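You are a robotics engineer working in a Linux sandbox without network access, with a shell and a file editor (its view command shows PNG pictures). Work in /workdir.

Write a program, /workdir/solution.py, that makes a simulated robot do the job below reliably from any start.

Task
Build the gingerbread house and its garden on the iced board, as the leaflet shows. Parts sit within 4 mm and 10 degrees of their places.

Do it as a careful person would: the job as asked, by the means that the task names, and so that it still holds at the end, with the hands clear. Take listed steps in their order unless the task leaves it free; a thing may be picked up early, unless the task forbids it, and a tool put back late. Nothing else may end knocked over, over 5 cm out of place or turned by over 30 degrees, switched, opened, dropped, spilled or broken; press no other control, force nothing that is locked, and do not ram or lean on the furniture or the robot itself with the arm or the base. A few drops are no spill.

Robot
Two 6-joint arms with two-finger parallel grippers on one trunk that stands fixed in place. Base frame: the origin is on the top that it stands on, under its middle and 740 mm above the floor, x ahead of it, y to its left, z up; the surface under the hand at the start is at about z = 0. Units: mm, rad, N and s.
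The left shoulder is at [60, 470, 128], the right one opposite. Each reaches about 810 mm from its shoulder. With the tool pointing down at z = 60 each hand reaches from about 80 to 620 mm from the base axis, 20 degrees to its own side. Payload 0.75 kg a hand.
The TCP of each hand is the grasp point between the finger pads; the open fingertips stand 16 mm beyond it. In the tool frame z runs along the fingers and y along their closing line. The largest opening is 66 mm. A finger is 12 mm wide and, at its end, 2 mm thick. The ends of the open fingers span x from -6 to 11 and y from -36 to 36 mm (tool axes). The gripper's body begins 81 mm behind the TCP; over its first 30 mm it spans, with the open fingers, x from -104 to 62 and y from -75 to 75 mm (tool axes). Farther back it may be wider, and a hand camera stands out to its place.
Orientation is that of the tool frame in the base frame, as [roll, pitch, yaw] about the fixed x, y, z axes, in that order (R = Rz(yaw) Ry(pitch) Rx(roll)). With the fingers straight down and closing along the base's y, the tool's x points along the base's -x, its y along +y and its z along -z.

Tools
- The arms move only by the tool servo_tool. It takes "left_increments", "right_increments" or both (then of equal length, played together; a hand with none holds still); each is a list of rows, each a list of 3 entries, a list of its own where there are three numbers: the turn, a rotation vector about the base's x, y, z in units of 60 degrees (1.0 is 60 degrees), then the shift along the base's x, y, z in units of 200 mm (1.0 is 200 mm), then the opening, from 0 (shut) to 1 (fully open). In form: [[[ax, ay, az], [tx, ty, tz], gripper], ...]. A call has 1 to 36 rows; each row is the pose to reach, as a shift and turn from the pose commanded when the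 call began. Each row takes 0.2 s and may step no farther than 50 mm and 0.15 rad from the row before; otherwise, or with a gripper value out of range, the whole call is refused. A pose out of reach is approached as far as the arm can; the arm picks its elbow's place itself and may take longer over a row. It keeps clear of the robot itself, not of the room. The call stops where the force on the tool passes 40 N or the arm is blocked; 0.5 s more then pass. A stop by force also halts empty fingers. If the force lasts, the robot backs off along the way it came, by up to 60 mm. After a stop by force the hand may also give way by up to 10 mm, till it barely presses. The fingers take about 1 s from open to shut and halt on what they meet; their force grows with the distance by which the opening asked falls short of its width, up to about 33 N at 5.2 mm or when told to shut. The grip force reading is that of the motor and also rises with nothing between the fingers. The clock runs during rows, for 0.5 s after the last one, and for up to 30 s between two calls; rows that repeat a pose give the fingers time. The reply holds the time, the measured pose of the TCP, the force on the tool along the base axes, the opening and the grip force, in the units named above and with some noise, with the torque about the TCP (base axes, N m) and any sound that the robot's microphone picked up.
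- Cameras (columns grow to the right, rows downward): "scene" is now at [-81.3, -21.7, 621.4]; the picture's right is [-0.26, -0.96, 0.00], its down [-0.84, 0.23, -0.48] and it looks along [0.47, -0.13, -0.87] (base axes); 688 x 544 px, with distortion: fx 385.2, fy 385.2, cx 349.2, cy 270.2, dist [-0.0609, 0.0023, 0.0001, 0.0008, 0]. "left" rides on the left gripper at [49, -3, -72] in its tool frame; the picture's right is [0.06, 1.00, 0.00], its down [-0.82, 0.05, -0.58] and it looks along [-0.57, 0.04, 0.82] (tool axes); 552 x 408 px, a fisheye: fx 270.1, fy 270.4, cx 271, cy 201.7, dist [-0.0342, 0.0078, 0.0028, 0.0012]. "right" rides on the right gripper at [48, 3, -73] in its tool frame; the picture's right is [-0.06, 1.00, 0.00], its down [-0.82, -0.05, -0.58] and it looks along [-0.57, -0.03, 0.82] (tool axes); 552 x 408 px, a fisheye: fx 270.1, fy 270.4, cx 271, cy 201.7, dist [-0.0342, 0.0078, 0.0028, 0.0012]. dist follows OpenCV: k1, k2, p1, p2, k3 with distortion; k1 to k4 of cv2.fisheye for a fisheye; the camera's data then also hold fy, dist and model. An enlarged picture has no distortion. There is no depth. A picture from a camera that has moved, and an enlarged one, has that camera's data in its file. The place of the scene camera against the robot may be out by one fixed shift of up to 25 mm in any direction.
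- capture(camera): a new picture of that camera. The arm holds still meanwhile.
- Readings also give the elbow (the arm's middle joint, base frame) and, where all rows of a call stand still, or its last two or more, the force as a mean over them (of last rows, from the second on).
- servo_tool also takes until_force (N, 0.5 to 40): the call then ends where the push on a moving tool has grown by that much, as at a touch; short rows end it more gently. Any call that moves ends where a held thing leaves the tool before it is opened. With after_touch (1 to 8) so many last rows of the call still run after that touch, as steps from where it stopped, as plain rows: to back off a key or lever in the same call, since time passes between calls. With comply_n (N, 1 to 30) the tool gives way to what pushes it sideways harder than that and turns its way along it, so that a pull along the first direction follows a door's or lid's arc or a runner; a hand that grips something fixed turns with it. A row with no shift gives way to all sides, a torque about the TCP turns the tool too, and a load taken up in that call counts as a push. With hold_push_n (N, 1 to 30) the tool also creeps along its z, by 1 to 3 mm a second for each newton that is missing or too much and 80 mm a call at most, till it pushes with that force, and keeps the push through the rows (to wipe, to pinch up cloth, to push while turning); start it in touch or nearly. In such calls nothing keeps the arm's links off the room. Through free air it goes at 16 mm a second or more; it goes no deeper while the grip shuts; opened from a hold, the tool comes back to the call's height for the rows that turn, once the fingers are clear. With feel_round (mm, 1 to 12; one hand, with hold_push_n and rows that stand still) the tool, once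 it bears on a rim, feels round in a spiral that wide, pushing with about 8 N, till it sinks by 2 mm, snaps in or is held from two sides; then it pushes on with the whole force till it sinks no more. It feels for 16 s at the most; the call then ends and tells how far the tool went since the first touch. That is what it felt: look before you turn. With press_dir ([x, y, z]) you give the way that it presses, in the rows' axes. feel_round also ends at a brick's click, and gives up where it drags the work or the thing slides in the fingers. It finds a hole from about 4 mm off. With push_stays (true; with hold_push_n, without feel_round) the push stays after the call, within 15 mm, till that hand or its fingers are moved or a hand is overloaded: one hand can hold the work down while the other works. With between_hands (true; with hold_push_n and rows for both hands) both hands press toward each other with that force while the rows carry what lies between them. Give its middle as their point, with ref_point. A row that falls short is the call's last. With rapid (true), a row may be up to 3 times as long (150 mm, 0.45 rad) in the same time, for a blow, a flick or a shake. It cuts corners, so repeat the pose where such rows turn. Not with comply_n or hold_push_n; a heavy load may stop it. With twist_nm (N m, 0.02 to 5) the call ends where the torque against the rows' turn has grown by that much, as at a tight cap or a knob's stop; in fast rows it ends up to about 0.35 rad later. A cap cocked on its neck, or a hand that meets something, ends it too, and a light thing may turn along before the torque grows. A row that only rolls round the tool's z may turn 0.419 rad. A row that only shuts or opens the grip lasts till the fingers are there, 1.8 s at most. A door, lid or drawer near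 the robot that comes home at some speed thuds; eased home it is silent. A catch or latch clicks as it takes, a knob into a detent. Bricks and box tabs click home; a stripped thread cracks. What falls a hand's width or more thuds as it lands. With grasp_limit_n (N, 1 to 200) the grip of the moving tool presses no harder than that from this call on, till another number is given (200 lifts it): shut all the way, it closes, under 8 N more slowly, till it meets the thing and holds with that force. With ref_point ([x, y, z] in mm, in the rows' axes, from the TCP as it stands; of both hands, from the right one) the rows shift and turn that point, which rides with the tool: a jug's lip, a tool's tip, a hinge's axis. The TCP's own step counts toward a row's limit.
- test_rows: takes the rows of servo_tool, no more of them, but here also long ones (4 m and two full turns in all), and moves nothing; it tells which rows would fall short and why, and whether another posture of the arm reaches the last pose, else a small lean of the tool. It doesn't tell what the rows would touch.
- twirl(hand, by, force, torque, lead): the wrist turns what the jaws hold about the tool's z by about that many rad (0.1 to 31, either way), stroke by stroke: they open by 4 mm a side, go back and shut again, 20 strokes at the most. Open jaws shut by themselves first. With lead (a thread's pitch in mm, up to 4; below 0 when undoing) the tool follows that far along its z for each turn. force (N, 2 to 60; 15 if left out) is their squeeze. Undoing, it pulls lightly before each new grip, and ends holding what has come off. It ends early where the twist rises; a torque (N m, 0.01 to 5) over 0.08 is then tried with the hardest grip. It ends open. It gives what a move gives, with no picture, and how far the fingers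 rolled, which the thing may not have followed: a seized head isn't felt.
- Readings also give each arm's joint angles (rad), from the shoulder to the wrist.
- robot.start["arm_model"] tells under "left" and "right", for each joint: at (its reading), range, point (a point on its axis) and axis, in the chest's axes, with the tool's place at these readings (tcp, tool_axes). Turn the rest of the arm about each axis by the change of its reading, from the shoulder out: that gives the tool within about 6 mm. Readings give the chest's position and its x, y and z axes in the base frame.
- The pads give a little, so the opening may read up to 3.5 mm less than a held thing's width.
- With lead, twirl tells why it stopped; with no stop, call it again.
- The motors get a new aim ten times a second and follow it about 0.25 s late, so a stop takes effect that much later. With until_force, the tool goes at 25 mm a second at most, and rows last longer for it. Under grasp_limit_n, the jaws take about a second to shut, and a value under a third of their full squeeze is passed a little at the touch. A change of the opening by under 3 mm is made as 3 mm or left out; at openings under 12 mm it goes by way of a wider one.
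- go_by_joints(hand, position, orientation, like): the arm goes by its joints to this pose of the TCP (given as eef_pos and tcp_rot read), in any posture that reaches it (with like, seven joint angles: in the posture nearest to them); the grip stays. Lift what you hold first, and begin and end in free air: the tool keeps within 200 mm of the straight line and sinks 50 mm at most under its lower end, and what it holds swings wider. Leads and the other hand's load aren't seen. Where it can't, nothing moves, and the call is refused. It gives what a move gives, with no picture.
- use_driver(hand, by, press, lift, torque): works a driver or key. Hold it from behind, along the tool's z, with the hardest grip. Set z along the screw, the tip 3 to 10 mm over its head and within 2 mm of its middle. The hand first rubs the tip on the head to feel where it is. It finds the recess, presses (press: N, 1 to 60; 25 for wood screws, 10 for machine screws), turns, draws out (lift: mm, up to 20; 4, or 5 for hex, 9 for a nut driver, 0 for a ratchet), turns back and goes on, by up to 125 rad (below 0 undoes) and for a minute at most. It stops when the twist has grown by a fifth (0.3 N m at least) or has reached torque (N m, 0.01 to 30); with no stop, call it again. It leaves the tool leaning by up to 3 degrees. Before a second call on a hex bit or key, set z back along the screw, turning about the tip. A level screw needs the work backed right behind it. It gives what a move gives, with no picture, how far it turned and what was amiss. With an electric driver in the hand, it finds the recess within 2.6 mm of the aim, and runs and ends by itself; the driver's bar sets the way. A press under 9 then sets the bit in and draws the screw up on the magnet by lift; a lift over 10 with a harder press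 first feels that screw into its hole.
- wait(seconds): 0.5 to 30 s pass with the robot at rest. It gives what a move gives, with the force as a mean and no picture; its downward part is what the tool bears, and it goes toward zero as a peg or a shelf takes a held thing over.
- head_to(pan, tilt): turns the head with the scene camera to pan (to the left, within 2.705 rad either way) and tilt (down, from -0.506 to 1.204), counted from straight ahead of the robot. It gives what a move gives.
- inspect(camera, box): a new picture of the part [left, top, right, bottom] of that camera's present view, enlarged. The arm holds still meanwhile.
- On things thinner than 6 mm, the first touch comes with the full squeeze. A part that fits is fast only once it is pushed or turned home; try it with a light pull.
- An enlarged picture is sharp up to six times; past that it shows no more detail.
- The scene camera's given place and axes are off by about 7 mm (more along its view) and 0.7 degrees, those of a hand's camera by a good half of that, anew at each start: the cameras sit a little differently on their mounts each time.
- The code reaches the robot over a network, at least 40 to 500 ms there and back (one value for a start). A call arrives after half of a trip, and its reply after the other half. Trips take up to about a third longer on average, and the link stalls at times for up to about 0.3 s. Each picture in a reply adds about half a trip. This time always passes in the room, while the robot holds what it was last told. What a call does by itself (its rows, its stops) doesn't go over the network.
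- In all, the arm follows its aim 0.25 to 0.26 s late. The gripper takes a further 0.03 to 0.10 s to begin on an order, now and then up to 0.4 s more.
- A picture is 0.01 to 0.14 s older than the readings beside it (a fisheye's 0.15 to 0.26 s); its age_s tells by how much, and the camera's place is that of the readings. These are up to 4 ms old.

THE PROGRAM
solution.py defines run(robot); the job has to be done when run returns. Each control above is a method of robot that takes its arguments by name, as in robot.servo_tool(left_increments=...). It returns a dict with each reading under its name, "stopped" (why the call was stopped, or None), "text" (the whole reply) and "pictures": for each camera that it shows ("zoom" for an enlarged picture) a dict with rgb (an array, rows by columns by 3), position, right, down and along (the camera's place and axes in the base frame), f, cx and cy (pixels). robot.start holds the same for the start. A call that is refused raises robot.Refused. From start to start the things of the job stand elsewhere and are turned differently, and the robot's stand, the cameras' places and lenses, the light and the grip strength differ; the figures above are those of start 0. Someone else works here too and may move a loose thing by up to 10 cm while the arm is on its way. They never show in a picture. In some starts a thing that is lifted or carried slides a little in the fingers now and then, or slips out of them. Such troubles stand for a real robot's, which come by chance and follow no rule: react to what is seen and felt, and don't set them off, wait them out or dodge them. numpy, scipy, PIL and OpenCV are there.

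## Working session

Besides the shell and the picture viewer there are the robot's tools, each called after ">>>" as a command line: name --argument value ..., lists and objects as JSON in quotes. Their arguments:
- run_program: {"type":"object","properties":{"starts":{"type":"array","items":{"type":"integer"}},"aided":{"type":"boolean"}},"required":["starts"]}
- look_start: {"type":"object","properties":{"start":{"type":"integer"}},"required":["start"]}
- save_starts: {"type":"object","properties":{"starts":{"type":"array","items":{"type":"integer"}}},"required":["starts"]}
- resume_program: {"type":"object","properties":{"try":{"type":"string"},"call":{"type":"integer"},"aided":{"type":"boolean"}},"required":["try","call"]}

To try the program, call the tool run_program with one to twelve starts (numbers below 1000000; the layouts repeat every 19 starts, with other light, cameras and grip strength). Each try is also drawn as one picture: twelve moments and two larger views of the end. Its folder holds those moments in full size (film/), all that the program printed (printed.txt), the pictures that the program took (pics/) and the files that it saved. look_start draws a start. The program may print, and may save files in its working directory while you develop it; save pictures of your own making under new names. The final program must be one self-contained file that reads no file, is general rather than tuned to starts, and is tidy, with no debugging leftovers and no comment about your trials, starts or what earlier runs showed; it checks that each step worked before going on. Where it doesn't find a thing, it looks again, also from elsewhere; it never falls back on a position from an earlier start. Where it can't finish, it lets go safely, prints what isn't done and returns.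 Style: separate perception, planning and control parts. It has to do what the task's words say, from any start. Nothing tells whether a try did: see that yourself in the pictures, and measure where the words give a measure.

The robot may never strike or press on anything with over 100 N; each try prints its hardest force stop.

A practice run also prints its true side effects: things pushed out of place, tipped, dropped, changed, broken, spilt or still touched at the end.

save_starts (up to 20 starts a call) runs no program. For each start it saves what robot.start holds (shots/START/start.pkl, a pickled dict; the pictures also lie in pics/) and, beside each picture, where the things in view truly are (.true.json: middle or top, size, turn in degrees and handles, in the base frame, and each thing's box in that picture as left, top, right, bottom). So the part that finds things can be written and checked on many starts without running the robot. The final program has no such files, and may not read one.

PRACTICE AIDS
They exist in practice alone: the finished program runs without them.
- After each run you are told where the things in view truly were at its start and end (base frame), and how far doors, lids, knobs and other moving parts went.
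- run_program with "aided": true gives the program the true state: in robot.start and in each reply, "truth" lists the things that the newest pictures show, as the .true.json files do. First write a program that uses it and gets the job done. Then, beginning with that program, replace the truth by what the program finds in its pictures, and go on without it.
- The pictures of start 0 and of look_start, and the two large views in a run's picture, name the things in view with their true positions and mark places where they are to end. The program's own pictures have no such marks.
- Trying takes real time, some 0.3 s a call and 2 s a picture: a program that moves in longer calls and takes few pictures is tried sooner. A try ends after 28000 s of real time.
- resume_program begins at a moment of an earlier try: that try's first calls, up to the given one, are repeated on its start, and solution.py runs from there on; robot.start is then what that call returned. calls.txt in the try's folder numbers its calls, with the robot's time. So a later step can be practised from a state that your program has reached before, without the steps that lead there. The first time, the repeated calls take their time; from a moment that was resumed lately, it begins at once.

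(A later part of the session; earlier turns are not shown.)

View /workdir/v/a.png

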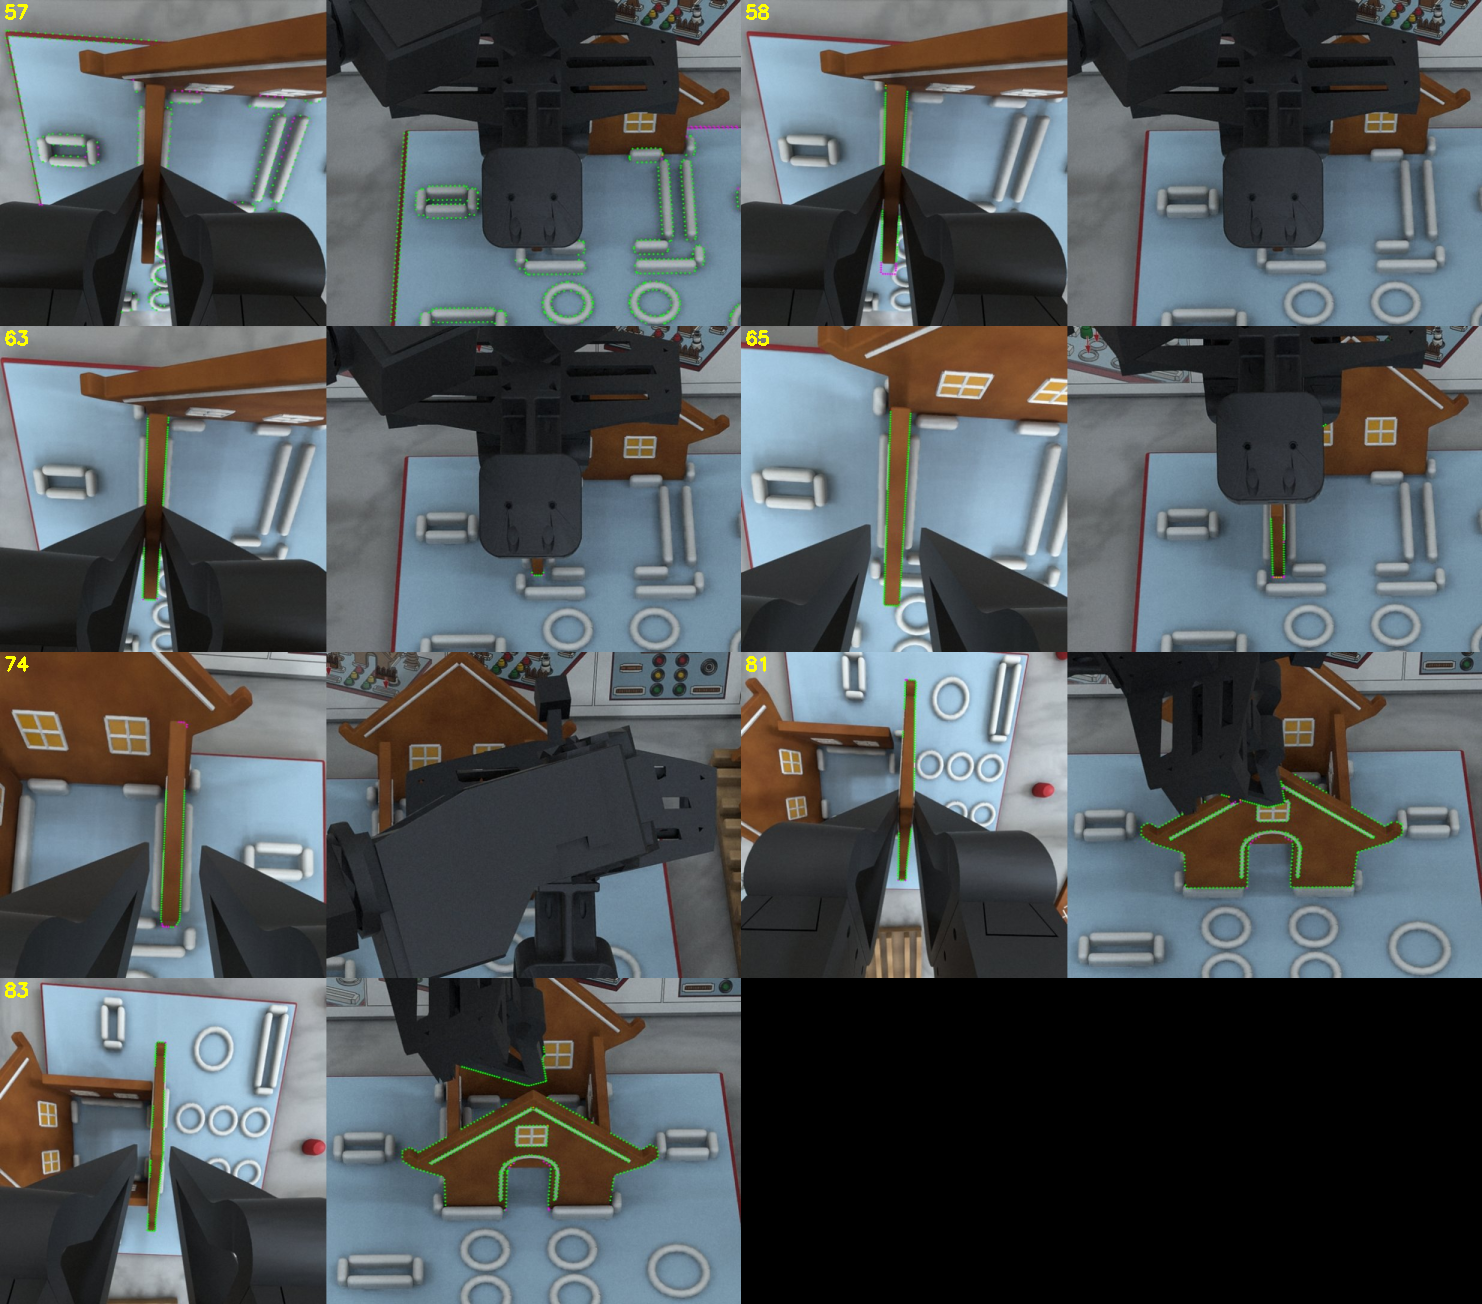

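```bash
cd /workdir; ls; wc -l src/*.py; cat build.sh; cat lg.sh
```

```text
build.sh
dev
lg.sh
mont.py
pics
runs
shots
show.py
solution.py
src
src_bak1
start0
v
   134 src/00_head.py
   224 src/10_shapes.py
   139 src/20_kinematics.py
   328 src/30_vision.py
   316 src/35_search.py
   346 src/40_planning.py
    38 src/55_eye.py
   169 src/60_control.py
   451 src/70_job.py
  2145 total
#!/bin/bash
# usage: build.sh final | build.sh "dict(...)" [extra.py]
cd /workdir
if [ "$1" = final ]; then cat src/[0-9]*.py | grep -v '^ *LOG(' > solution.py
else (cat src/[0-9]*.py dev/devlog.py $2; echo "DEV = ${1:-dict()}") > solution.py; fi
python -c "import solution"
#!/bin/bash
# lg.sh run from to
awk -v a=${2:-0} -v b=${3:-99999} '{ if ($2 ~ /^c[0-9]+$/) c=substr($2,2)+0; if (c>=a && c<=b) print }' /workdir/runs/$1/log.txt | grep -v " calibrate \| learn \| align \|   seek " | sed -e 's/^ *[0-9]* c/c/' -e 's/  */ /g' -e 's/\[ /[/g' -e 's/ \]/]/g' | cut -c1-${4:-200}
```

```bash
cd /workdir; cat src/00_head.py src/10_shapes.py src/20_kinematics.py
```

```text
"""Build the gingerbread house and its garden on the iced board.

The file has five parts: geometry and shapes, perception, planning, control, and the job itself.
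Lengths are in mm and angles in rad. A pose is a 4 x 4 matrix, and a twist is a shift followed by a turn.
"""
import contextlib
import functools
import itertools
from collections import namedtuple

import cv2
import numpy as np
from scipy.linalg import block_diag
from scipy.spatial import ConvexHull
from scipy.spatial.transform import Rotation


# ======================================================================================================================
# Geometry
# ======================================================================================================================

DEG = np.pi / 180
UP = np.array([0.0, 0.0, 1.0])


def shift(x=0.0, y=0.0, z=0.0):
    pose = np.eye(4)
    pose[:3, 3] = x, y, z
    return pose


def turn(x=0.0, y=0.0, z=0.0):
    """The pose of a rotation vector."""
    pose = np.eye(4)
    pose[:3, :3] = cv2.Rodrigues(np.array([x, y, z], float))[0]
    return pose


def from_twist(twist):
    return shift(*twist[:3]) @ turn(*twist[3:])


def to_twist(pose):
    return np.r_[pose[:3, 3], Rotation.from_matrix(pose[:3, :3]).as_rotvec()]


def inverse(pose):
    result = np.eye(4)
    result[:3, :3] = pose[:3, :3].T
    result[:3, 3] = -pose[:3, :3].T @ pose[:3, 3]
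    return result


def between(start, end):
    """The twist, in the axes of start, that leads to end."""
    return to_twist(inverse(start) @ end)


def blend(start, end, share):
    return start @ from_twist(share * between(start, end))


def apply(pose, points):
    return np.asarray(points) @ pose[:3, :3].T + pose[:3, 3]


def unit(vectors):
    return vectors / np.maximum(np.linalg.norm(vectors, axis=-1, keepdims=True), 1e-9)


def yaw_of(pose):
    return np.arctan2(pose[1, 0], pose[0, 0])


def spread(shifts, turns):
    """The covariance of a twist from its standard deviations in mm and degrees."""
    return np.diag(np.r_[np.broadcast_to(shifts, 3), np.broadcast_to(turns, 3) * DEG] ** 2)


def carry_twist(pose):
    """The matrix that re-expresses a twist of a frame as one of the frame at the given pose in it."""
    back = pose[:3, :3].T
    return np.block([[back, -back @ np.cross(np.eye(3), pose[:3, 3])], [np.zeros((3, 3)), back]])


class Shape:
    """A rigid thing as a union of coloured convex solids, each given by the points that span it."""

    def __init__(self, solids, trim=()):
        solids, self.bulk = [*solids, *trim], len(solids)
        self.points = np.concatenate([points for points, _ in solids])
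        self.colours = np.array([colour for _, colour in solids])
        self.centres = np.array([points.mean(0) for points, _ in solids])
        self.radii = np.array([np.linalg.norm(points - points.mean(0), axis=1).max() for points, _ in solids])
        self.planes, edges, first = [], [], 0
        for index, (points, _) in enumerate(solids):
            hull = ConvexHull(points)
            self.planes.append(np.unique(hull.equations.round(4), axis=0))
            for face, corner in itertools.product(range(len(hull.simplices)), range(3)):
                other = hull.neighbors[face, corner]
                if other > face and hull.equations[face, :3] @ hull.equations[other, :3] < 0.9999:
                    a, b = np.delete(hull.simplices[face], corner)
                    cuts = int(np.linalg.norm(points[a] - points[b]) / 8) + 1
                    edges += [(index, first + a, first + b, k / cuts, (k + 1) / cuts,
                               *hull.equations[face], *hull.equations[other]) for k in range(cuts)]
            first += len(points)
        edges = np.array(edges)
        self.edge_solid, self.edge_points = edges[:, 0].astype(int), edges[:, 1:3].astype(int)
        self.edge_span, self.edge_faces = edges[:, 3:5], edges[:, 5:].reshape(-1, 2, 4)
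        self.low, self.high = self.points.min(0), self.points.max(0)
        self.centre, self.radius = (self.low + self.high) / 2, np.linalg.norm(self.high - self.low) / 2

    def along_edges(self, edges, shares):
        a, b = self.points[self.edge_points[edges, 0]], self.points[self.edge_points[edges, 1]]
        return a + (b - a) * shares[:, None]

    def cast(self, eye, rays, trim=True):
        """The distance along each unit ray to the first solid that it meets, and that solid's colour."""
        depths, colours = np.full(len(rays), np.inf), np.full(len(rays), -1)
        offsets = self.centres - eye
        near = (offsets ** 2).sum(1)[:, None] - np.maximum(offsets @ rays.T, 0) ** 2 < self.radii[:, None] ** 2
        for index in np.flatnonzero(near.any(1)[:None if trim else self.bulk]):
            chosen, planes = np.flatnonzero(near[index]), self.planes[index]
            slopes = rays[chosen] @ planes[:, :3].T + 1e-12
            crossings = -(planes[:, :3] @ eye + planes[:, 3]) / slopes
            enter = np.where(slopes < 0, crossings, -np.inf).max(1)
            leave = np.where(slopes > 0, crossings, np.inf).min(1)
            hit = (enter < leave) & (enter > 0) & (enter < depths[chosen])
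            depths[chosen[hit]], colours[chosen[hit]] = enter[hit], self.colours[index]
        return depths, colours

    def clearance(self, points):
        """How far each point lies outside the solids, the trim left out."""
        return np.min([(points @ planes[:, :3].T + planes[:, 3]).max(1) for planes in self.planes[:self.bulk]], axis=0)


# ======================================================================================================================
# Shapes of the things. Each stands on its origin, with x along its width, y to its back and z up.
# ======================================================================================================================

WHITE, BLUE, BROWN, WOOD, RED, YELLOW, GREEN, BLACK, CRIMSON, MARBLE = range(10)
THICKNESS = 6.8
SIDES = (-1, 1)


def box(xs, ys, zs, colour):
    return np.array(list(itertools.product(xs, ys, zs)), float), colour


def rounded_box(xs, ys, zs, radius, colour):
    middle = np.mean([xs, ys, zs], axis=1)
    half = np.maximum(np.ptp([xs, ys, zs], axis=1) / 2 - radius, 0.01)
    corner = unit(np.array([[2, 0, 0], [0, 2, 0], [0, 0, 2], [1, 1, 0], [1, 0, 1], [0, 1, 1], [1, 1, 1]], float))
    signs = np.array(list(itertools.product(SIDES, repeat=3)))
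    return (middle + signs[:, None] * (half + radius * corner)).reshape(-1, 3), colour


def turned(profile, colour):
    """A solid of revolution from (radius, z) pairs."""
    angles = np.arange(20) * np.pi / 10
    return np.array([(r * np.cos(a), r * np.sin(a), z) for r, z in profile for a in angles]), colour


def slab(outline, colour, ys):
    return np.array([(x, y, z) for x, z in outline for y in ys], float), colour


def mirror(outline):
    return [(-x, z) for x, z in outline]


def biscuit(middles=(), pairs=()):
    """An upright biscuit from the right halves of convex outlines on its middle line and from paired outlines."""
    outlines = [half + mirror(half) for half in middles] + list(pairs) + [mirror(outline) for outline in pairs]
    return [slab(outline, BROWN, np.multiply(SIDES, THICKNESS / 2)) for outline in outlines]


def stroke(start, end, width):
    start, end = np.array(start, float), np.array(end, float)
    across = unit(end - start)[::-1] * (-width / 2, width / 2)
    return [start + across, end + across, end - across, start - across]


def icing(outlines, colour=WHITE):
    """Icing on both faces of an upright biscuit, mirrored where it lies beside the middle line."""
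    outlines = [*outlines, *(mirror(outline) for outline in outlines if min(x for x, _ in outline) > -3)]
    return [slab(outline, colour, side * (THICKNESS / 2 + np.array([0, 0.55])))
            for outline in outlines for side in SIDES]


def square(x, z, size):
    return [(x + i * size / 2, z + j * size / 2) for i, j in itertools.product(SIDES, SIDES)]


def ring(x, y, z, radius, tube):
    angles, section = np.arange(17) * np.pi / 8, np.arange(8) * np.pi / 4
    radii = radius + tube * np.cos(section)
    loops = [np.c_[x + radii * np.cos(a), y + radii * np.sin(a), z + tube * np.sin(section)] for a in angles]
    return [(np.r_[a, b], WHITE) for a, b in zip(loops, loops[1:])]


def board_layout():
    """The middles of the seats on the board."""
    return dict(top=13.3, house=50.0, wall=43.5, gable=43.5, tree=(101.0, 50.0), man=(-88.0, -42.0),
                fence=(88.0, -94.0), snowman=(88.0, -42.0), path=(26.0, -26.0, 33.0))


def board_solids():
    seats = board_layout()
    top, house, wall, gable = (seats[name] for name in ("top", "house", "wall", "gable"))
    width, beside = 6.3, 7.2

    def bead(x, y, length, lengthwise):
        half = np.array([length, width])[::1 if lengthwise else -1] / 2
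        return rounded_box((x - half[0], x + half[0]), (y - half[1], y + half[1]), (top - 0.7, top + 8.7), 2.5, WHITE)

    def socket(x, y, length):
        return [solid for side in SIDES for solid in (bead(x, y + side * beside, length, True),
                                                      bead(x + side * (length / 2 + 2.9), y, 16.4, False))]

    beads = socket(*seats["man"], 38.5)
    rings = ring(*seats["snowman"], top + 2.2, 16.2, 2.5)
    for side in SIDES:
        beads += socket(side * seats["tree"][0], seats["tree"][1], 26.5)
        beads += socket(side * seats["fence"][0], seats["fence"][1], 60.4)
        for end in SIDES:
            beads += [bead(side * 33.6, house + end * (gable + beside), 37.0, True),
                      bead(side * 25.6, house + end * (gable - beside), 21.0, True),
                      bead(side * 54.2, house + end * gable, 11.8, False),
                      bead(side * wall + end * beside, house, 59.9, False)]
        x, y, pitch = seats["path"]
        for row in range(3):
            rings += ring(side * x, y - row * pitch, top + 2.2, 12.7, 2.6)
    glaze = box(np.multiply(SIDES, 129.0), np.multiply(SIDES, 112.0), (top - 1, top), BLUE)
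    return [rounded_box((-132, 132), (-115, 115), (0.7, top - 0.8), 1.4, CRIMSON), glaze, *beads], rings


def gable_solids(door):
    apex, foot, shoulder, eave, notch = (0, 103.8), (49.9, 0), (49.9, 34.4), (67.7, 43.8), (64.5, 49.4)
    hook = [eave, (73.8, 51.0), (69.3, 54.3), notch]
    lines = [stroke((0, 96.8), (57.6, 48.2), 1.5)]
    if not door:
        return (biscuit([[foot, shoulder], [shoulder, eave, notch, apex]], [hook]),
                icing(lines + [square(20.1, 32.1, 19.8)]))
    half, spring = 13.1, 38.6
    arch = [(np.cos(a), np.sin(a)) for a in np.arange(4) * np.pi / 6]
    inner = [(half * c, spring + half * s) for c, s in arch]
    piping = [((half + 3.4) * c, spring + (half + 2.3) * s) for c, s in arch]
    slope = [(x, apex[1] + (notch[1] - apex[1]) * x / notch[0]) for x, _ in inner]
    pairs = [hook, [(half, 0), foot, shoulder, inner[0]], [inner[0], shoulder, eave, notch, slope[0]]]
    pairs += [inner[k:k + 2] + slope[k:k + 2] for k in range(3)]
    lines += [stroke(a, b, 1.8) for a, b in zip([(piping[0][0], 10.9)] + piping, piping)]
    return biscuit(pairs=pairs), icing(lines + [square(0, 72.5, 17.6)])


def wall_solids():
    half = 38.3
    return biscuit([[(half, 0), (half, 59.6)]]), icing([square(17.0, 30.3, 19.6)])


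def tree_solids():
    trunk, low, middle, high = 12.0, 14.3, 34.3, 54.4
    tiers = [[(trunk, 0), (trunk, low)], [(24.6, low), (10.7, middle)], [(19.7, middle), (8.8, high)],
             [(13.7, high), (0, 79.6)]]
    garlands = [((0, 18.1), (18.0, 21.1)), ((0, 26.2), (10.9, 29.1)), ((0, 38.2), (13.9, 41.1)),
                ((0, 46.2), (7.9, 49.1)), ((0, 58.2), (8.9, 61.1))]
    return biscuit(tiers), icing([stroke(a, b, 1.3) for a, b in garlands], GREEN)


def man_solids():
    waist, chest, arm, reach, head = (11.0, 27.5), 47.7, 41.0, 19.0, 57.0
    quarter = [(np.cos(a), np.sin(a)) for a in np.arange(-3, 4) * np.pi / 6]
    middles = [[(0, 17.0), waist, (waist[0], chest)], [(reach + 5.5 * c, arm + 5.2 * s) for c, s in quarter],
               [(11.5 * c, head + 11.6 * s) for c, s in quarter]]
    leg = [(3.1, 0), (17.9, 0), waist, (0, 18.3)]
    return biscuit(middles, [leg]), icing([stroke((19.1, arm - 3.9), (19.0, arm + 4.0), 1.9)])


def fence_solids():
    half, rail, shoulder, top, pitch, width = 28.9, 18.9, 31.6, 36.9, 16.0, 4.9
    xs = (pitch / 2, pitch * 3 / 2)
    pickets = [[(x - width, rail), (x + width, rail), (x + width, shoulder), (x, top), (x - width, shoulder)]
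               for x in xs]
    lines = [stroke((x, 11.9), (x, 31.9), 1.9) for x in xs] + [stroke((0, 16.0), (27.0, 16.0), 1.6)]
    return biscuit([[(half, 0), (half, rail)]], pickets), icing(lines)


def roof_solids():
    thick = 5.4
    knob = turned([(8.9, thick), (9.0, 15.6), (8.6, 17.1), (5.0, 20.0)], RED)
    lattice, pitch, across, along = [], 22.0, 31.0, 55.1
    for side, row in itertools.product(SIDES, range(-3, 4)):
        xs = max(-across, -along - row * pitch), min(across, along - row * pitch)
        line = stroke(*[(side * x, x + row * pitch) for x in xs], 1.7)
        lattice.append((np.array([(x, y, thick + z) for x, y in line for z in (0, 0.8)]), WHITE))
    return [box(np.multiply(SIDES, 40.9), np.multiply(SIDES, 58.9), (0, thick), BROWN), knob], lattice


def chimney_solids():
    half, deep, notch, top = 15.7, 10.9, 11.3, 34.5
    leg = [(half, 0), (half, top), (0, top), (0, notch)]
    cap = rounded_box(np.multiply(SIDES, 16.8), np.multiply(SIDES, 11.9), (top, 40.0), 2, WHITE)
    return [slab(leg, BROWN, (-deep, deep)), slab(mirror(leg), BROWN, (-deep, deep)), cap], []


def snowman_solids():
    neck, brim = 21.0, 36.0
    return [turned([(10.0, 0), (12.5, 3.1), (12.5, 15.4), (9.0, neck)], WHITE),
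            turned([(10.2, neck), (10.4, 24.1)], RED), turned([(9.1, neck), (10.5, brim)], WHITE),
            turned([(10.4, brim), (10.5, 38.4)], BLACK), turned([(6.2, brim), (6.5, 47.2)], BLACK)], []


def gumdrop_solids(colour):
    return [turned([(8.9, 0), (8.6, 9.4), (7.9, 11.7), (6.5, 14.9), (3.0, 16.6)], colour)], []


def rack_layout():
    """The height of a rack's grooves, and their spacing."""
    return 9.2, 42.0


def rack_solids(grooves):
    floor, pitch = rack_layout()
    xs = np.multiply(SIDES, 54.7 if grooves == 4 else 33.8)
    ys = (np.arange(grooves) - (grooves - 1) / 2) * pitch
    base = box(xs, (ys[0] - 13.7, ys[-1] + 13.3), (0, floor), WOOD)
    return [base] + [box(xs, (y + side * 4.9, y + side * 12.1), (floor, 19.0), WOOD) for y in ys for side in SIDES], []


def finger_solids(side):
    """A finger in the tool's axes, with its pad on the plane y = 0."""
    sections = [(16, -1.8, 8.1, 0, 1.7), (-45, -24.1, 20.1, 6.1, 28.6)]
    return [(np.array([(x, side * y, z) for z, *sizes in sections for x in sizes[:2] for y in sizes[2:]]), BLACK)], []


def hand_boxes():
    """The gripper behind its fingers, in the tool's axes: rail, wrist, and the two cameras."""
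    return [((-30, 30), (-75, 75), (-105, -81)), ((-36, 36), (-38, 38), (-235, -105)),
            ((-104, -30), (-22, 22), (-135, -81)), ((30, 62), (-20, 20), (-100, -66))]


def hand_solids():
    knuckles = (-30, 30), (-42, 42), (-81, -45)
    return [box(*sizes, BLACK) for sizes in [knuckles, *hand_boxes()]], []


def column_solids(radius, height):
    return [turned([(radius, 0), (radius, height)], BLACK)], []


SHAPES = {name: Shape(*solids) for name, solids in {
    "board": board_solids(), "house rack": rack_solids(4), "garden rack": rack_solids(5),
    "window gable": gable_solids(False), "door gable": gable_solids(True), "wall": wall_solids(),
    "tree": tree_solids(), "man": man_solids(), "fence": fence_solids(), "roof": roof_solids(),
    "chimney": chimney_solids(), "snowman": snowman_solids(), "red gumdrop": gumdrop_solids(RED),
    "yellow gumdrop": gumdrop_solids(YELLOW), "green gumdrop": gumdrop_solids(GREEN),
    "finger -1": finger_solids(-1), "finger 1": finger_solids(1), "hand": hand_solids(),
    "pedestal": column_solids(115, 175), "mast": column_solids(45, 600)}.items()}


# ======================================================================================================================
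# The arm's kinematics. Joints: waist, shoulder, elbow, forearm roll, wrist pitch, wrist roll.
# ======================================================================================================================

UPPER_ARM, FOREARM, TOOL = np.array([59.55, 0.0, 300.0]), 300.0, 199.85
JOINT_LOW = np.array([-1.33, -1.7, 0.50, -2.9, 0.25, -2.95])
JOINT_HIGH = np.array([1.13, 1.15, 3.0, 2.9, 2.1, 2.95])
TOOL_DOWN = turn(y=np.pi)


def about(axis, angles):
    """Rotation matrices about y (axis 1) or z (axis 2)."""
    i, j = (axis + 1) % 3, (axis + 2) % 3
    matrices = np.zeros((*np.shape(angles), 3, 3))
    matrices[..., axis, axis] = 1
    matrices[..., i, i] = matrices[..., j, j] = np.cos(angles)
    matrices[..., j, i] = np.sin(angles)
    matrices[..., i, j] = -np.sin(angles)
    return matrices


class Linkage:
    """The nominal arm. Its methods take one set of joint angles or one pose, or an array of them."""

    def __init__(self, shoulder):
        self.shoulder, self.low, self.high = np.array(shoulder, float), JOINT_LOW.copy(), JOINT_HIGH.copy()
        if self.shoulder[1] < 0:
            self.low[0], self.high[0] = -JOINT_HIGH[0], -JOINT_LOW[0]

    def room(self, joints):
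        """How far the joint that is nearest to a limit is from it; below zero the pose is out of reach."""
        return np.minimum(joints - self.low, self.high - joints).min(-1)

    def links(self, joints):
        """The joints' axes, the elbow, the wrist and the tool's pose."""
        waist = about(2, joints[..., 0])
        upper = waist @ about(1, joints[..., 1])
        fore = upper @ about(1, joints[..., 2])
        rolled = fore @ about(2, joints[..., 3])
        tool = np.zeros((*joints.shape[:-1], 4, 4))
        tool[..., :3, :3] = rolled @ about(1, joints[..., 4]) @ about(2, joints[..., 5])
        elbow = self.shoulder + upper @ UPPER_ARM
        wrist = elbow + FOREARM * fore[..., 2]
        tool[..., :3, 3], tool[..., 3, 3] = wrist + TOOL * tool[..., :3, 2], 1
        axes = np.stack([waist[..., 2], upper[..., 1], fore[..., 1], fore[..., 2], rolled[..., 1], tool[..., :3, 2]], -2)
        return axes, elbow, wrist, tool

    def tool(self, joints):
        return self.links(joints)[3]

    def jacobian(self, joints):
        """The tool's twist, in its own axes, for each joint's turn."""
        axes, elbow, wrist, tool = self.links(joints)
        levers = tool[:3, 3] - np.array([self.shoulder, self.shoulder, elbow, wrist, wrist, wrist])
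        return np.c_[np.cross(axes, levers) @ tool[:3, :3], axes @ tool[:3, :3]].T

    def loads(self, joints):
        """The weight that each joint bears, as a share of the most that it can come to."""
        axes, elbow, wrist, tool = self.links(joints)
        hand = 0.85 * (70 * tool[..., :3, 2] - 8 * tool[..., :3, 0])
        fore = hand + 1.275 * (wrist - elbow)
        whole = fore + 2.23 * (elbow - self.shoulder)
        moments = np.stack([whole, whole, fore, hand, hand, hand], -2)
        return (moments[..., 0] * axes[..., 1] - moments[..., 1] * axes[..., 0]) / [1, 1100, 440, 60, 60, 60]

    def joints(self, tool):
        """The joint angles for a tool pose, with the elbow up and the wrist pitched forward."""
        reach = tool[..., :3, 3] - TOOL * tool[..., :3, 2] - self.shoulder
        upper, lean = np.linalg.norm(UPPER_ARM), np.arctan2(UPPER_ARM[0], UPPER_ARM[2])
        bend = np.arccos(np.clip(((reach ** 2).sum(-1) - upper ** 2 - FOREARM ** 2) / (2 * upper * FOREARM), -1, 1))
        waist = np.arctan2(reach[..., 1], reach[..., 0])
        shoulder = (np.arctan2(np.hypot(reach[..., 0], reach[..., 1]), reach[..., 2]) - lean
                    - np.arctan2(FOREARM * np.sin(bend), upper + FOREARM * np.cos(bend)))
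        rest = about(1, -shoulder - bend - lean) @ about(2, -waist) @ tool[..., :3, :3]
        return np.stack([waist, shoulder, bend + lean, np.arctan2(rest[..., 1, 2], rest[..., 0, 2]),
                         np.arccos(np.clip(rest[..., 2, 2], -1, 1)), np.arctan2(rest[..., 2, 1], -rest[..., 2, 0])], -1)

    def raised(self, joints, heights):
        """The joint angles with the tool higher by each height, drawn in or tilted where the joints' limits ask it."""
        tool, farthest = self.tool(joints), 590.0
        reach = tool[:3, 3] - TOOL * tool[:3, 2] - self.shoulder
        outward = np.hypot(*reach[:2])
        possible = np.sqrt(np.maximum(max(farthest, np.linalg.norm(reach)) ** 2 - (reach[2] + heights) ** 2, 0))
        steps = np.c_[np.outer(np.minimum(possible / outward - 1, 0), reach[:2]), heights]
        raised = self.joints(np.array([shift(*step) for step in steps]) @ tool)
        raised[:, 5] = np.unwrap(raised[:, 5])
        return np.clip(raised, np.minimum(self.low + 0.02, joints), np.maximum(self.high - 0.02, joints))


class ArmModel:
    """Where the tool truly is at given readings: the nominal arm, with errors that are learnt from pictures.

    The errors are the joints' offsets, their sag under load, and a twist of the arm's foot about the shoulder.
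    """

    DOUBTS = np.r_[[2.5 * DEG] * 6, [0.4 * DEG] * 5, 1.2 * DEG, 30, 30, 2, 0.6 * DEG, 0.6 * DEG, 3 * DEG]
    SIGHTING_NOISE = spread(0.3, 0.12)

    def __init__(self, shoulder):
        self.linkage, self.sightings = Linkage(shoulder), []
        self.errors, self.covariance = np.zeros(18), np.diag(self.DOUBTS ** 2)

    @property
    def foot(self):
        return shift(*self.linkage.shoulder) @ from_twist(self.errors[12:]) @ shift(*-self.linkage.shoulder)

    def bend(self, joints):
        return self.errors[:6] + self.errors[6:12] * self.linkage.loads(joints)

    def tool(self, joints):
        return self.foot @ self.linkage.tool(joints + self.bend(joints))

    def joints(self, tool):
        bent = self.linkage.joints(inverse(self.foot) @ tool)
        return bent - self.bend(bent)

    def slopes(self, joints):
        jacobian = self.linkage.jacobian(joints + self.bend(joints))
        reach = shift(*-self.linkage.shoulder) @ self.linkage.tool(joints)
        return np.c_[jacobian, jacobian * self.linkage.loads(joints), carry_twist(reach)]

    def doubt(self, joints):
        slopes = self.slopes(joints)
        return slopes @ self.covariance @ slopes.T + self.SIGHTING_NOISE

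    def learn(self, joints, tool, doubt):
        """Take in that the tool was seen at this pose."""
        self.sightings.append((joints, tool, np.linalg.inv(doubt + self.SIGHTING_NOISE)))
        for _ in range(4):
            weight = np.diag(self.DOUBTS ** -2)
            pull = -weight @ self.errors
            for joints, tool, sureness in self.sightings:
                slopes, error = self.slopes(joints), between(self.tool(joints), tool)
                weight = weight + slopes.T @ sureness @ slopes
                pull = pull + slopes.T @ sureness @ error
            self.covariance = np.linalg.inv(weight)
            self.errors = self.errors + self.covariance @ pull
```

```bash
cd /workdir; cat src/30_vision.py
```

```text
# ======================================================================================================================
# Perception: fitting the shapes to the edges in pictures
# ======================================================================================================================

# The look of each colour: log(red / green), log(blue / green) and darkness. Glossy sweets pale towards their rims.
LOOKS = np.array([[0, 0, 0], [-0.16, 0.10, 0], [0.50, -0.56, 0], [0.20, -0.33, 0], [1.12, 0.09, 0],
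                  [0.17, -1.44, 0], [-0.78, -0.55, 0], [0, 0.03, 0.6], [0.75, 0.13, 0], [0, 0, 0]], np.float32)
LOOK_SLACK = np.array([0.2, 0.13, 0.27, 0.2, 0.45, 0.5, 0.42, 0.25, 0.42, 0.2], np.float32)
PALEST = np.array([1, 1, 1, 1, 0.35, 0.3, 0.4, 1, 1, 1], np.float32)


class Frame:
    """A pose relative to a parent frame, with the covariance of its error and the shape that rides on it."""

    def __init__(self, pose, doubt=None, shape=None, parent=None):
        self.pose, self.doubt, self.shape, self.parent = pose, doubt, shape, parent

    @property
    def world(self):
        return self.pose if self.parent is None else self.parent.world @ self.pose

    def rides_on(self, frame):
        return self is frame or (self.parent is not None and self.parent.rides_on(frame))

    def attach(self, parent):
        self.pose, self.parent = self.world if parent is None else inverse(parent.world) @ self.world, parent


def chroma(rgb):
    logs = np.log(rgb.astype(np.float32) + 6)
    return logs[..., ::2] - logs[..., 1:2]


def colour_cast(rgb):
    """The chroma of the pale, nearly grey things that fill most of a wide picture."""
    tints = chroma(rgb)
    return np.median(tints[(rgb.max(2) > 90) & (np.abs(tints).max(2) < 0.3)], axis=0)


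class View:
    """An undistorted picture and the frame of the camera that took it. The camera doesn't see its own mount."""

    def __init__(self, picture, camera, cast, mount=None):
        self.camera, self.mount = camera, mount
        self.f, self.middle = picture["f"], np.array([picture["cx"], picture["cy"]])
        self.rgb = picture["rgb"].astype(np.float32)
        self.size = np.array(self.rgb.shape[1::-1])
        smooth = cv2.GaussianBlur(self.rgb, (0, 0), 0.7)
        tints, value = chroma(smooth) - cast, smooth.max(2)
        pale = np.clip(1.8 - np.linalg.norm(tints, axis=2) / 0.25, 0, 1)
        dark = np.clip((0.52 - value / max(np.percentile(value, 92), 130)) / 0.2, 0, 1) * pale
        self.looks = np.dstack([tints, dark * LOOKS[BLACK, 2], np.log(value + 6)]).astype(np.float32)

    def project(self, points):
        """The pixels and depths of points of the world."""
        local = apply(inverse(self.camera.world), points)
        return self.middle + self.f * local[..., :2] / np.maximum(local[..., 2:], 1), local[..., 2]

    def rays(self, pixels):
        flat = (np.asarray(pixels, float) - self.middle) / self.f
        return unit(np.concatenate([flat, np.ones_like(flat[..., :1])], -1)) @ self.camera.world[:3, :3].T

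    def on_level(self, pixels, height):
        eye, rays = self.camera.world[:3, 3], self.rays(pixels)
        return eye + rays * (height - eye[2]) / np.minimum(rays[..., 2:], -1e-3)

    def holds(self, pixels, margin=4):
        return ((pixels > margin) & (pixels < self.size - 1 - margin)).all(-1)

    def is_dark(self, pixels):
        columns, rows = np.clip(pixels.round(), 0, self.size - 1).astype(int).T
        return self.looks[rows, columns, 2] > 0.4 * LOOKS[BLACK, 2]

    def likeness(self, colour):
        return likeness(self.looks, colour)


def saturation(looks, colours):
    """The share of the colours' full looks that comes nearest to the looks, as far as the colours can pale."""
    full = LOOKS[colours]
    return np.clip((looks[..., :3] * full).sum(-1) / ((full ** 2).sum(-1) + 1e-6), PALEST[colours], 1)[..., None]


def likeness(looks, colours):
    share = saturation(looks, colours)
    misses = (looks[..., :3] - share * LOOKS[colours]) / (0.2 + 0.8 * share)
    return np.exp(-((misses ** 2).sum(-1) / LOOK_SLACK[colours] ** 2) ** 2 / 2)


def pick_up(image, pixels):
    """The image's values at pixels given as rows by columns by 2."""
    return cv2.remap(image, pixels.astype(np.float32), None, cv2.INTER_LINEAR, borderMode=cv2.BORDER_REPLICATE)


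Outline = namedtuple("Outline", "view body edges shares points normals inside outside")


def first_hits(view, pixels, bodies):
    """The depth and colour of what the model shows at these pixels."""
    eye, rays = view.camera.world[:3, 3], view.rays(pixels)
    depths, colours = np.full(len(rays), np.inf), np.full(len(rays), MARBLE)
    for body in bodies:
        back = inverse(body.world)
        own_eye, own_rays = apply(back, eye), rays @ back[:3, :3].T
        offset = body.shape.centre - own_eye
        near = np.flatnonzero(offset @ offset - np.maximum(own_rays @ offset, 0) ** 2 < body.shape.radius ** 2)
        if len(near) and body is not view.mount:
            depth, colour = body.shape.cast(own_eye, own_rays[near])
            closer = depth < depths[near]
            depths[near[closer]], colours[near[closer]] = depth[closer], colour[closer]
    return depths, colours


def silhouette(view, body, spacing):
    """Evenly spaced points on the silhouettes of a body's solids, with their outward normals in the picture."""
    shape, pose, camera = body.shape, body.world, view.camera.world
    eye = apply(inverse(pose), camera[:3, 3])
    facing = shape.edge_faces @ np.r_[eye, 1]
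    edges = np.flatnonzero(facing[:, 0] * facing[:, 1] < 0)
    ends = np.stack([shape.along_edges(edges, shape.edge_span[edges, k]) for k in (0, 1)], 1)
    pixels, depths = view.project(apply(pose, ends))
    lengths = np.linalg.norm(pixels[:, 0] - pixels[:, 1], axis=1) * ((depths > 15).all(1) & view.holds(pixels).any(1))
    totals = np.cumsum(lengths)
    marks = np.arange(spacing / 2, lengths.sum(), spacing)
    chosen = np.minimum(np.searchsorted(totals, marks), len(edges) - 1)
    edges, ends, part = edges[chosen], ends[chosen], (totals[chosen] - marks) / lengths[chosen]
    shares = shape.edge_span[edges, 0] * part + shape.edge_span[edges, 1] * (1 - part)
    planes = np.cross(ends[:, 0] - eye, ends[:, 1] - eye)
    planes *= np.sign(((eye - shape.centres[shape.edge_solid[edges]]) * planes).sum(1))[:, None]
    normals = unit(planes @ (camera[:3, :3].T @ pose[:3, :3])[:2].T)
    return Outline(view, body, edges, shares, shape.along_edges(edges, shares), normals,
                   shape.colours[shape.edge_solid[edges]], np.full(len(edges), MARBLE))


def narrow(outline, chosen):
    return Outline(outline.view, outline.body, *(values[chosen] for values in outline[2:]))


def outlines(view, targets, bodies, most=260):
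    """For each target, the points of its outline that should show as a change of colour in the view."""
    found = []
    for body in targets:
        outline = silhouette(view, body, 4.0)
        if len(outline.edges) > 4 * most:
            outline = silhouette(view, body, len(outline.edges) / most)
        points = apply(body.world, outline.points)
        pixels = view.project(points)[0]
        ranges = np.linalg.norm(points - view.camera.world[:3, 3], axis=1)
        probes = pixels + np.array([-1.0, 1.0, 2.5, -2.5])[:, None, None] * outline.normals
        depths, colours = (values.reshape(4, -1) for values in first_hits(view, probes.reshape(-1, 2), bodies))
        covered = view.is_dark(pixels - 4 * outline.normals) & view.is_dark(pixels + 4 * outline.normals)
        slack = 2 + 12 * ranges / view.f
        shows = (view.holds(pixels) & (colours[0] == outline.inside) & (colours[1] != outline.inside)
                 & (colours[1] == colours[2]) & (colours[0] == colours[3]) & (depths[1] > ranges - slack)
                 & (colours[1] != BLACK) & ~covered)
        found.append(narrow(outline._replace(outside=colours[1]), shows))
    return found


def edge_scores(outline, inner, outer):
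    """How well the looks on the two sides of candidate places match the outline's colours, from 0 to 1."""
    inside, outside = outline.inside[:, None], outline.outside[:, None]
    contrast = saturation(inner, inside) * LOOKS[inside] - LOOKS[outside]
    change = inner - outer
    step = np.where(contrast.any(-1), (change[..., :3] * contrast).sum(-1) / ((contrast ** 2).sum(-1) + 1e-9),
                    change[..., 3] / 0.3).clip(0, 1.2)
    return step * likeness(inner, inside) * np.maximum(likeness(outer, outside), 0.6)


def find_edges(outline, reach):
    """Search along each normal. Gives the pixels of the edges and how sure each is."""
    view, count = outline.view, len(outline.edges)
    pixels = view.project(apply(outline.body.world, outline.points))[0]
    steps, lines = np.arange(-reach, reach + 1), np.arange(-reach - 5, reach + 6)[:, None] * outline.normals[:, None]
    looks = pick_up(view.looks, pixels[:, None] + lines)
    near, far = (looks[:, 3:-7], looks[:, 7:-3]), (looks[:, :-10], looks[:, 10:])
    sharpness = np.linalg.norm(near[0] - near[1], axis=2) / (np.linalg.norm(far[0] - far[1], axis=2) + 0.01)
    scores = np.maximum(edge_scores(outline, *near), 0.8 * edge_scores(outline, *far) * sharpness.clip(0, 1))
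    best = (scores * (1 - 0.35 * (steps / reach) ** 2)).argmax(1)
    sureness, offsets = scores[np.arange(count), best], steps[best].astype(float)
    faint = np.isin(outline.inside, (WHITE, BLUE)) & np.isin(outline.outside, (WHITE, BLUE))
    for _ in range(2):
        across = offsets[:, None] + np.linspace(-2, 2, 9)
        rgb = pick_up(view.rgb, pixels[:, None] + across[..., None] * outline.normals[:, None])
        rgb[faint] *= 100 / (rgb[faint].mean(-1, keepdims=True) + 1)
        change = rgb[:, :1] - rgb[:, -1:]
        share = np.clip(((rgb - rgb[:, -1:]) * change).sum(-1) / ((change ** 2).sum(-1) + 1), 0, 1)
        offsets += (share.sum(1) - 0.5) / 2 - 2
    found = pixels + offsets[:, None] * outline.normals
    return found, np.where((sureness > 0.25) & view.holds(found), np.minimum(sureness / 0.6, 1), 0)


def magnification(outline):
    """The pixels per mm at an outline's points."""
    return outline.view.f / outline.view.project(apply(outline.body.world, outline.points))[1]


def misfit(outline, found, free):
    """The distances in pixels from the outline to the found edges, and their slopes by the free frames' twists."""
    view = outline.view
    points = apply(outline.body.world, outline.points)
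    pixels, depths = view.project(points)
    pull = np.c_[view.f * outline.normals, -((pixels - view.middle) * outline.normals).sum(1)] / depths[:, None]
    pull = pull @ view.camera.world[:3, :3].T
    slopes = np.zeros((len(points), 6 * len(free)))
    for index, frame in enumerate(free):
        sign = outline.body.rides_on(frame) - view.camera.rides_on(frame)
        if sign:
            pose = frame.world
            slopes[:, 6 * index:6 * index + 6] = sign * np.c_[pull @ pose[:3, :3],
                                                              np.cross(points - pose[:3, 3], pull) @ pose[:3, :3]]
    return ((found - pixels) * outline.normals).sum(1), slopes


class Fit:
    """Moves the free frames so that the targets' outlines meet the edges in the views.

    sights pairs each view with its targets, and bodies lists all that can hide them or lie behind them.
    The frames' poses and doubts at the outset are the prior. Each outline may seem a little swollen or shrunk.
    """

    EDGE_NOISE = 1.5

    def __init__(self, free, sights, bodies):
        self.free, self.sights, self.bodies = free, sights, bodies
        self.priors = [(frame.pose, frame.doubt) for frame in free]
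        self.weight, self.matches, self.swellings = None, [], {}

    def outlines(self):
        found = [outline for view, targets in self.sights for outline in outlines(view, targets, self.bodies)]
        return [outline for outline in found if len(outline.edges)]

    def departure(self):
        return np.concatenate([between(pose, frame.pose) for frame, (pose, _) in zip(self.free, self.priors)])

    def step(self, scale):
        self.weight = np.linalg.inv(block_diag(*(frame.doubt for frame in self.free)))
        pull, means = -self.weight @ self.departure(), {}
        for outline, found, sureness in self.matches:
            errors, slopes = misfit(outline, found, self.free)
            weights = sureness / (1 + ((errors - self.swellings.get(outline[:2], 0)) / scale) ** 2) ** 2
            weights /= max(self.EDGE_NOISE, scale) ** 2
            shares = weights / (weights.sum() + max(0.8, 0.3 * magnification(outline).mean()) ** -2)
            means[outline[:2]] = shares @ errors, shares @ slopes
            weighted = (slopes - shares @ slopes) * weights[:, None]
            self.weight += weighted.T @ slopes
            pull += weighted.T @ errors
        twists = np.linalg.solve(self.weight, pull)
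        self.swellings = {key: error - slopes @ twists for key, (error, slopes) in means.items()}
        for frame, twist in zip(self.free, twists.reshape(-1, 6)):
            frame.pose = frame.pose @ from_twist(twist)

    def scan(self, pivot, spans):
        """Move the first free frame to the best match on a grid of twists of the pivot, within three given spans."""
        frame, axes = self.free[0], np.flatnonzero(spans)
        shares = np.stack(np.meshgrid(*(np.linspace(-1, 1, count) for count in (19, 19, 11)), indexing="ij"), -1)
        twists = shares @ (np.eye(6) * spans * np.repeat([1, DEG], 3))[axes]
        turns = Rotation.from_rotvec(twists[..., 3:].reshape(-1, 3)).as_matrix().reshape(*shares.shape, 3)
        totals = np.zeros(shares.shape[:3])
        for outline in self.outlines():
            stride = len(outline.edges) // 130 + 1
            outline, view = narrow(outline, slice(None, None, stride)), outline.view
            points = apply(inverse(pivot) @ outline.body.world, outline.points) @ turns.swapaxes(-1, -2)
            pixels = view.project(apply(pivot, points + twists[..., None, :3]))[0]
            gap = max(np.abs((np.diff(pixels, axis=axis) * outline.normals).sum(-1)).mean() for axis in range(3))
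            pixels, across = pixels.reshape(totals.size, -1, 2).swapaxes(0, 1), max(gap, 2) * outline.normals[:, None]
            scores = edge_scores(outline, pick_up(view.looks, pixels - across), pick_up(view.looks, pixels + across))
            totals += stride * scores.sum(0).reshape(totals.shape)
        best = twists.reshape(-1, 6)[(totals * (1 - 0.05 * (shares ** 2).sum(-1))).argmax()]
        motion = pivot @ from_twist(best) @ inverse(pivot)
        motion = inverse(motion) if self.sights[0][0].camera.rides_on(frame) else motion
        frame.pose = frame.pose @ inverse(frame.world) @ motion @ frame.world
        carry = carry_twist(inverse(pivot) @ frame.world)
        frame.doubt = frame.doubt + carry @ spread(spans[:3], spans[3:]) @ carry.T / 4
        return self

    def seek(self, pivot, spans, leans=(0,)):
        """Fit from where the frames are, and from scans that begin at these turns about the pivot's y.

        The result of a scan has to be clearly better than the first.
        """
        results, frame = [], self.free[0]
        for lean in (None, *leans):
            self.undo()
            if lean is not None:
                frame.pose = frame.pose @ inverse(frame.world) @ pivot @ turn(y=lean * DEG) @ inverse(pivot) @ frame.world
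                self.scan(pivot, spans)
            self.refine()
            met = sum(self.support(target, view)[0] for view, targets in self.sights for target in targets)
            poses = [frame.pose for frame in self.free]
            results.append((met if lean is None else 0.96 * met - 6, poses, self.weight, self.matches, self.swellings))
        LOG("    seek", [round(result[0]) for result in results])
        _, poses, self.weight, self.matches, self.swellings = max(results, key=lambda result: result[0])
        for frame, pose in zip(self.free, poses):
            frame.pose = pose
        return self

    def refine(self, reaches=(12, 8, 5, 3)):
        for reach in reaches:
            found = self.outlines()
            for _ in range(2):
                self.matches = [(outline, *find_edges(outline, reach)) for outline in found]
                for scale in (reach, reach / 2):
                    self.step(scale)
        return self

    def support(self, body, view=None):
        """How many of a body's outline points met an edge, and how many were looked for."""
        met = sought = 0
        for outline, found, sureness in self.matches:
            if outline.body is body and view in (None, outline.view):
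                slack = np.maximum(1.5, 0.5 * magnification(outline))
                errors = misfit(outline, found, [])[0] - np.clip(self.swellings.get(outline[:2], 0), -slack, slack)
                met += int(((np.abs(errors) < slack) & (sureness > 0)).sum())
                sought += len(found)
        return met, sought

    def accept(self):
        covariance = np.linalg.inv(self.weight)
        for index, frame in enumerate(self.free):
            frame.doubt = covariance[6 * index:6 * index + 6, 6 * index:6 * index + 6]

    def undo(self):
        self.swellings = {}
        for frame, (pose, doubt) in zip(self.free, self.priors):
            frame.pose, frame.doubt = pose, doubt
```

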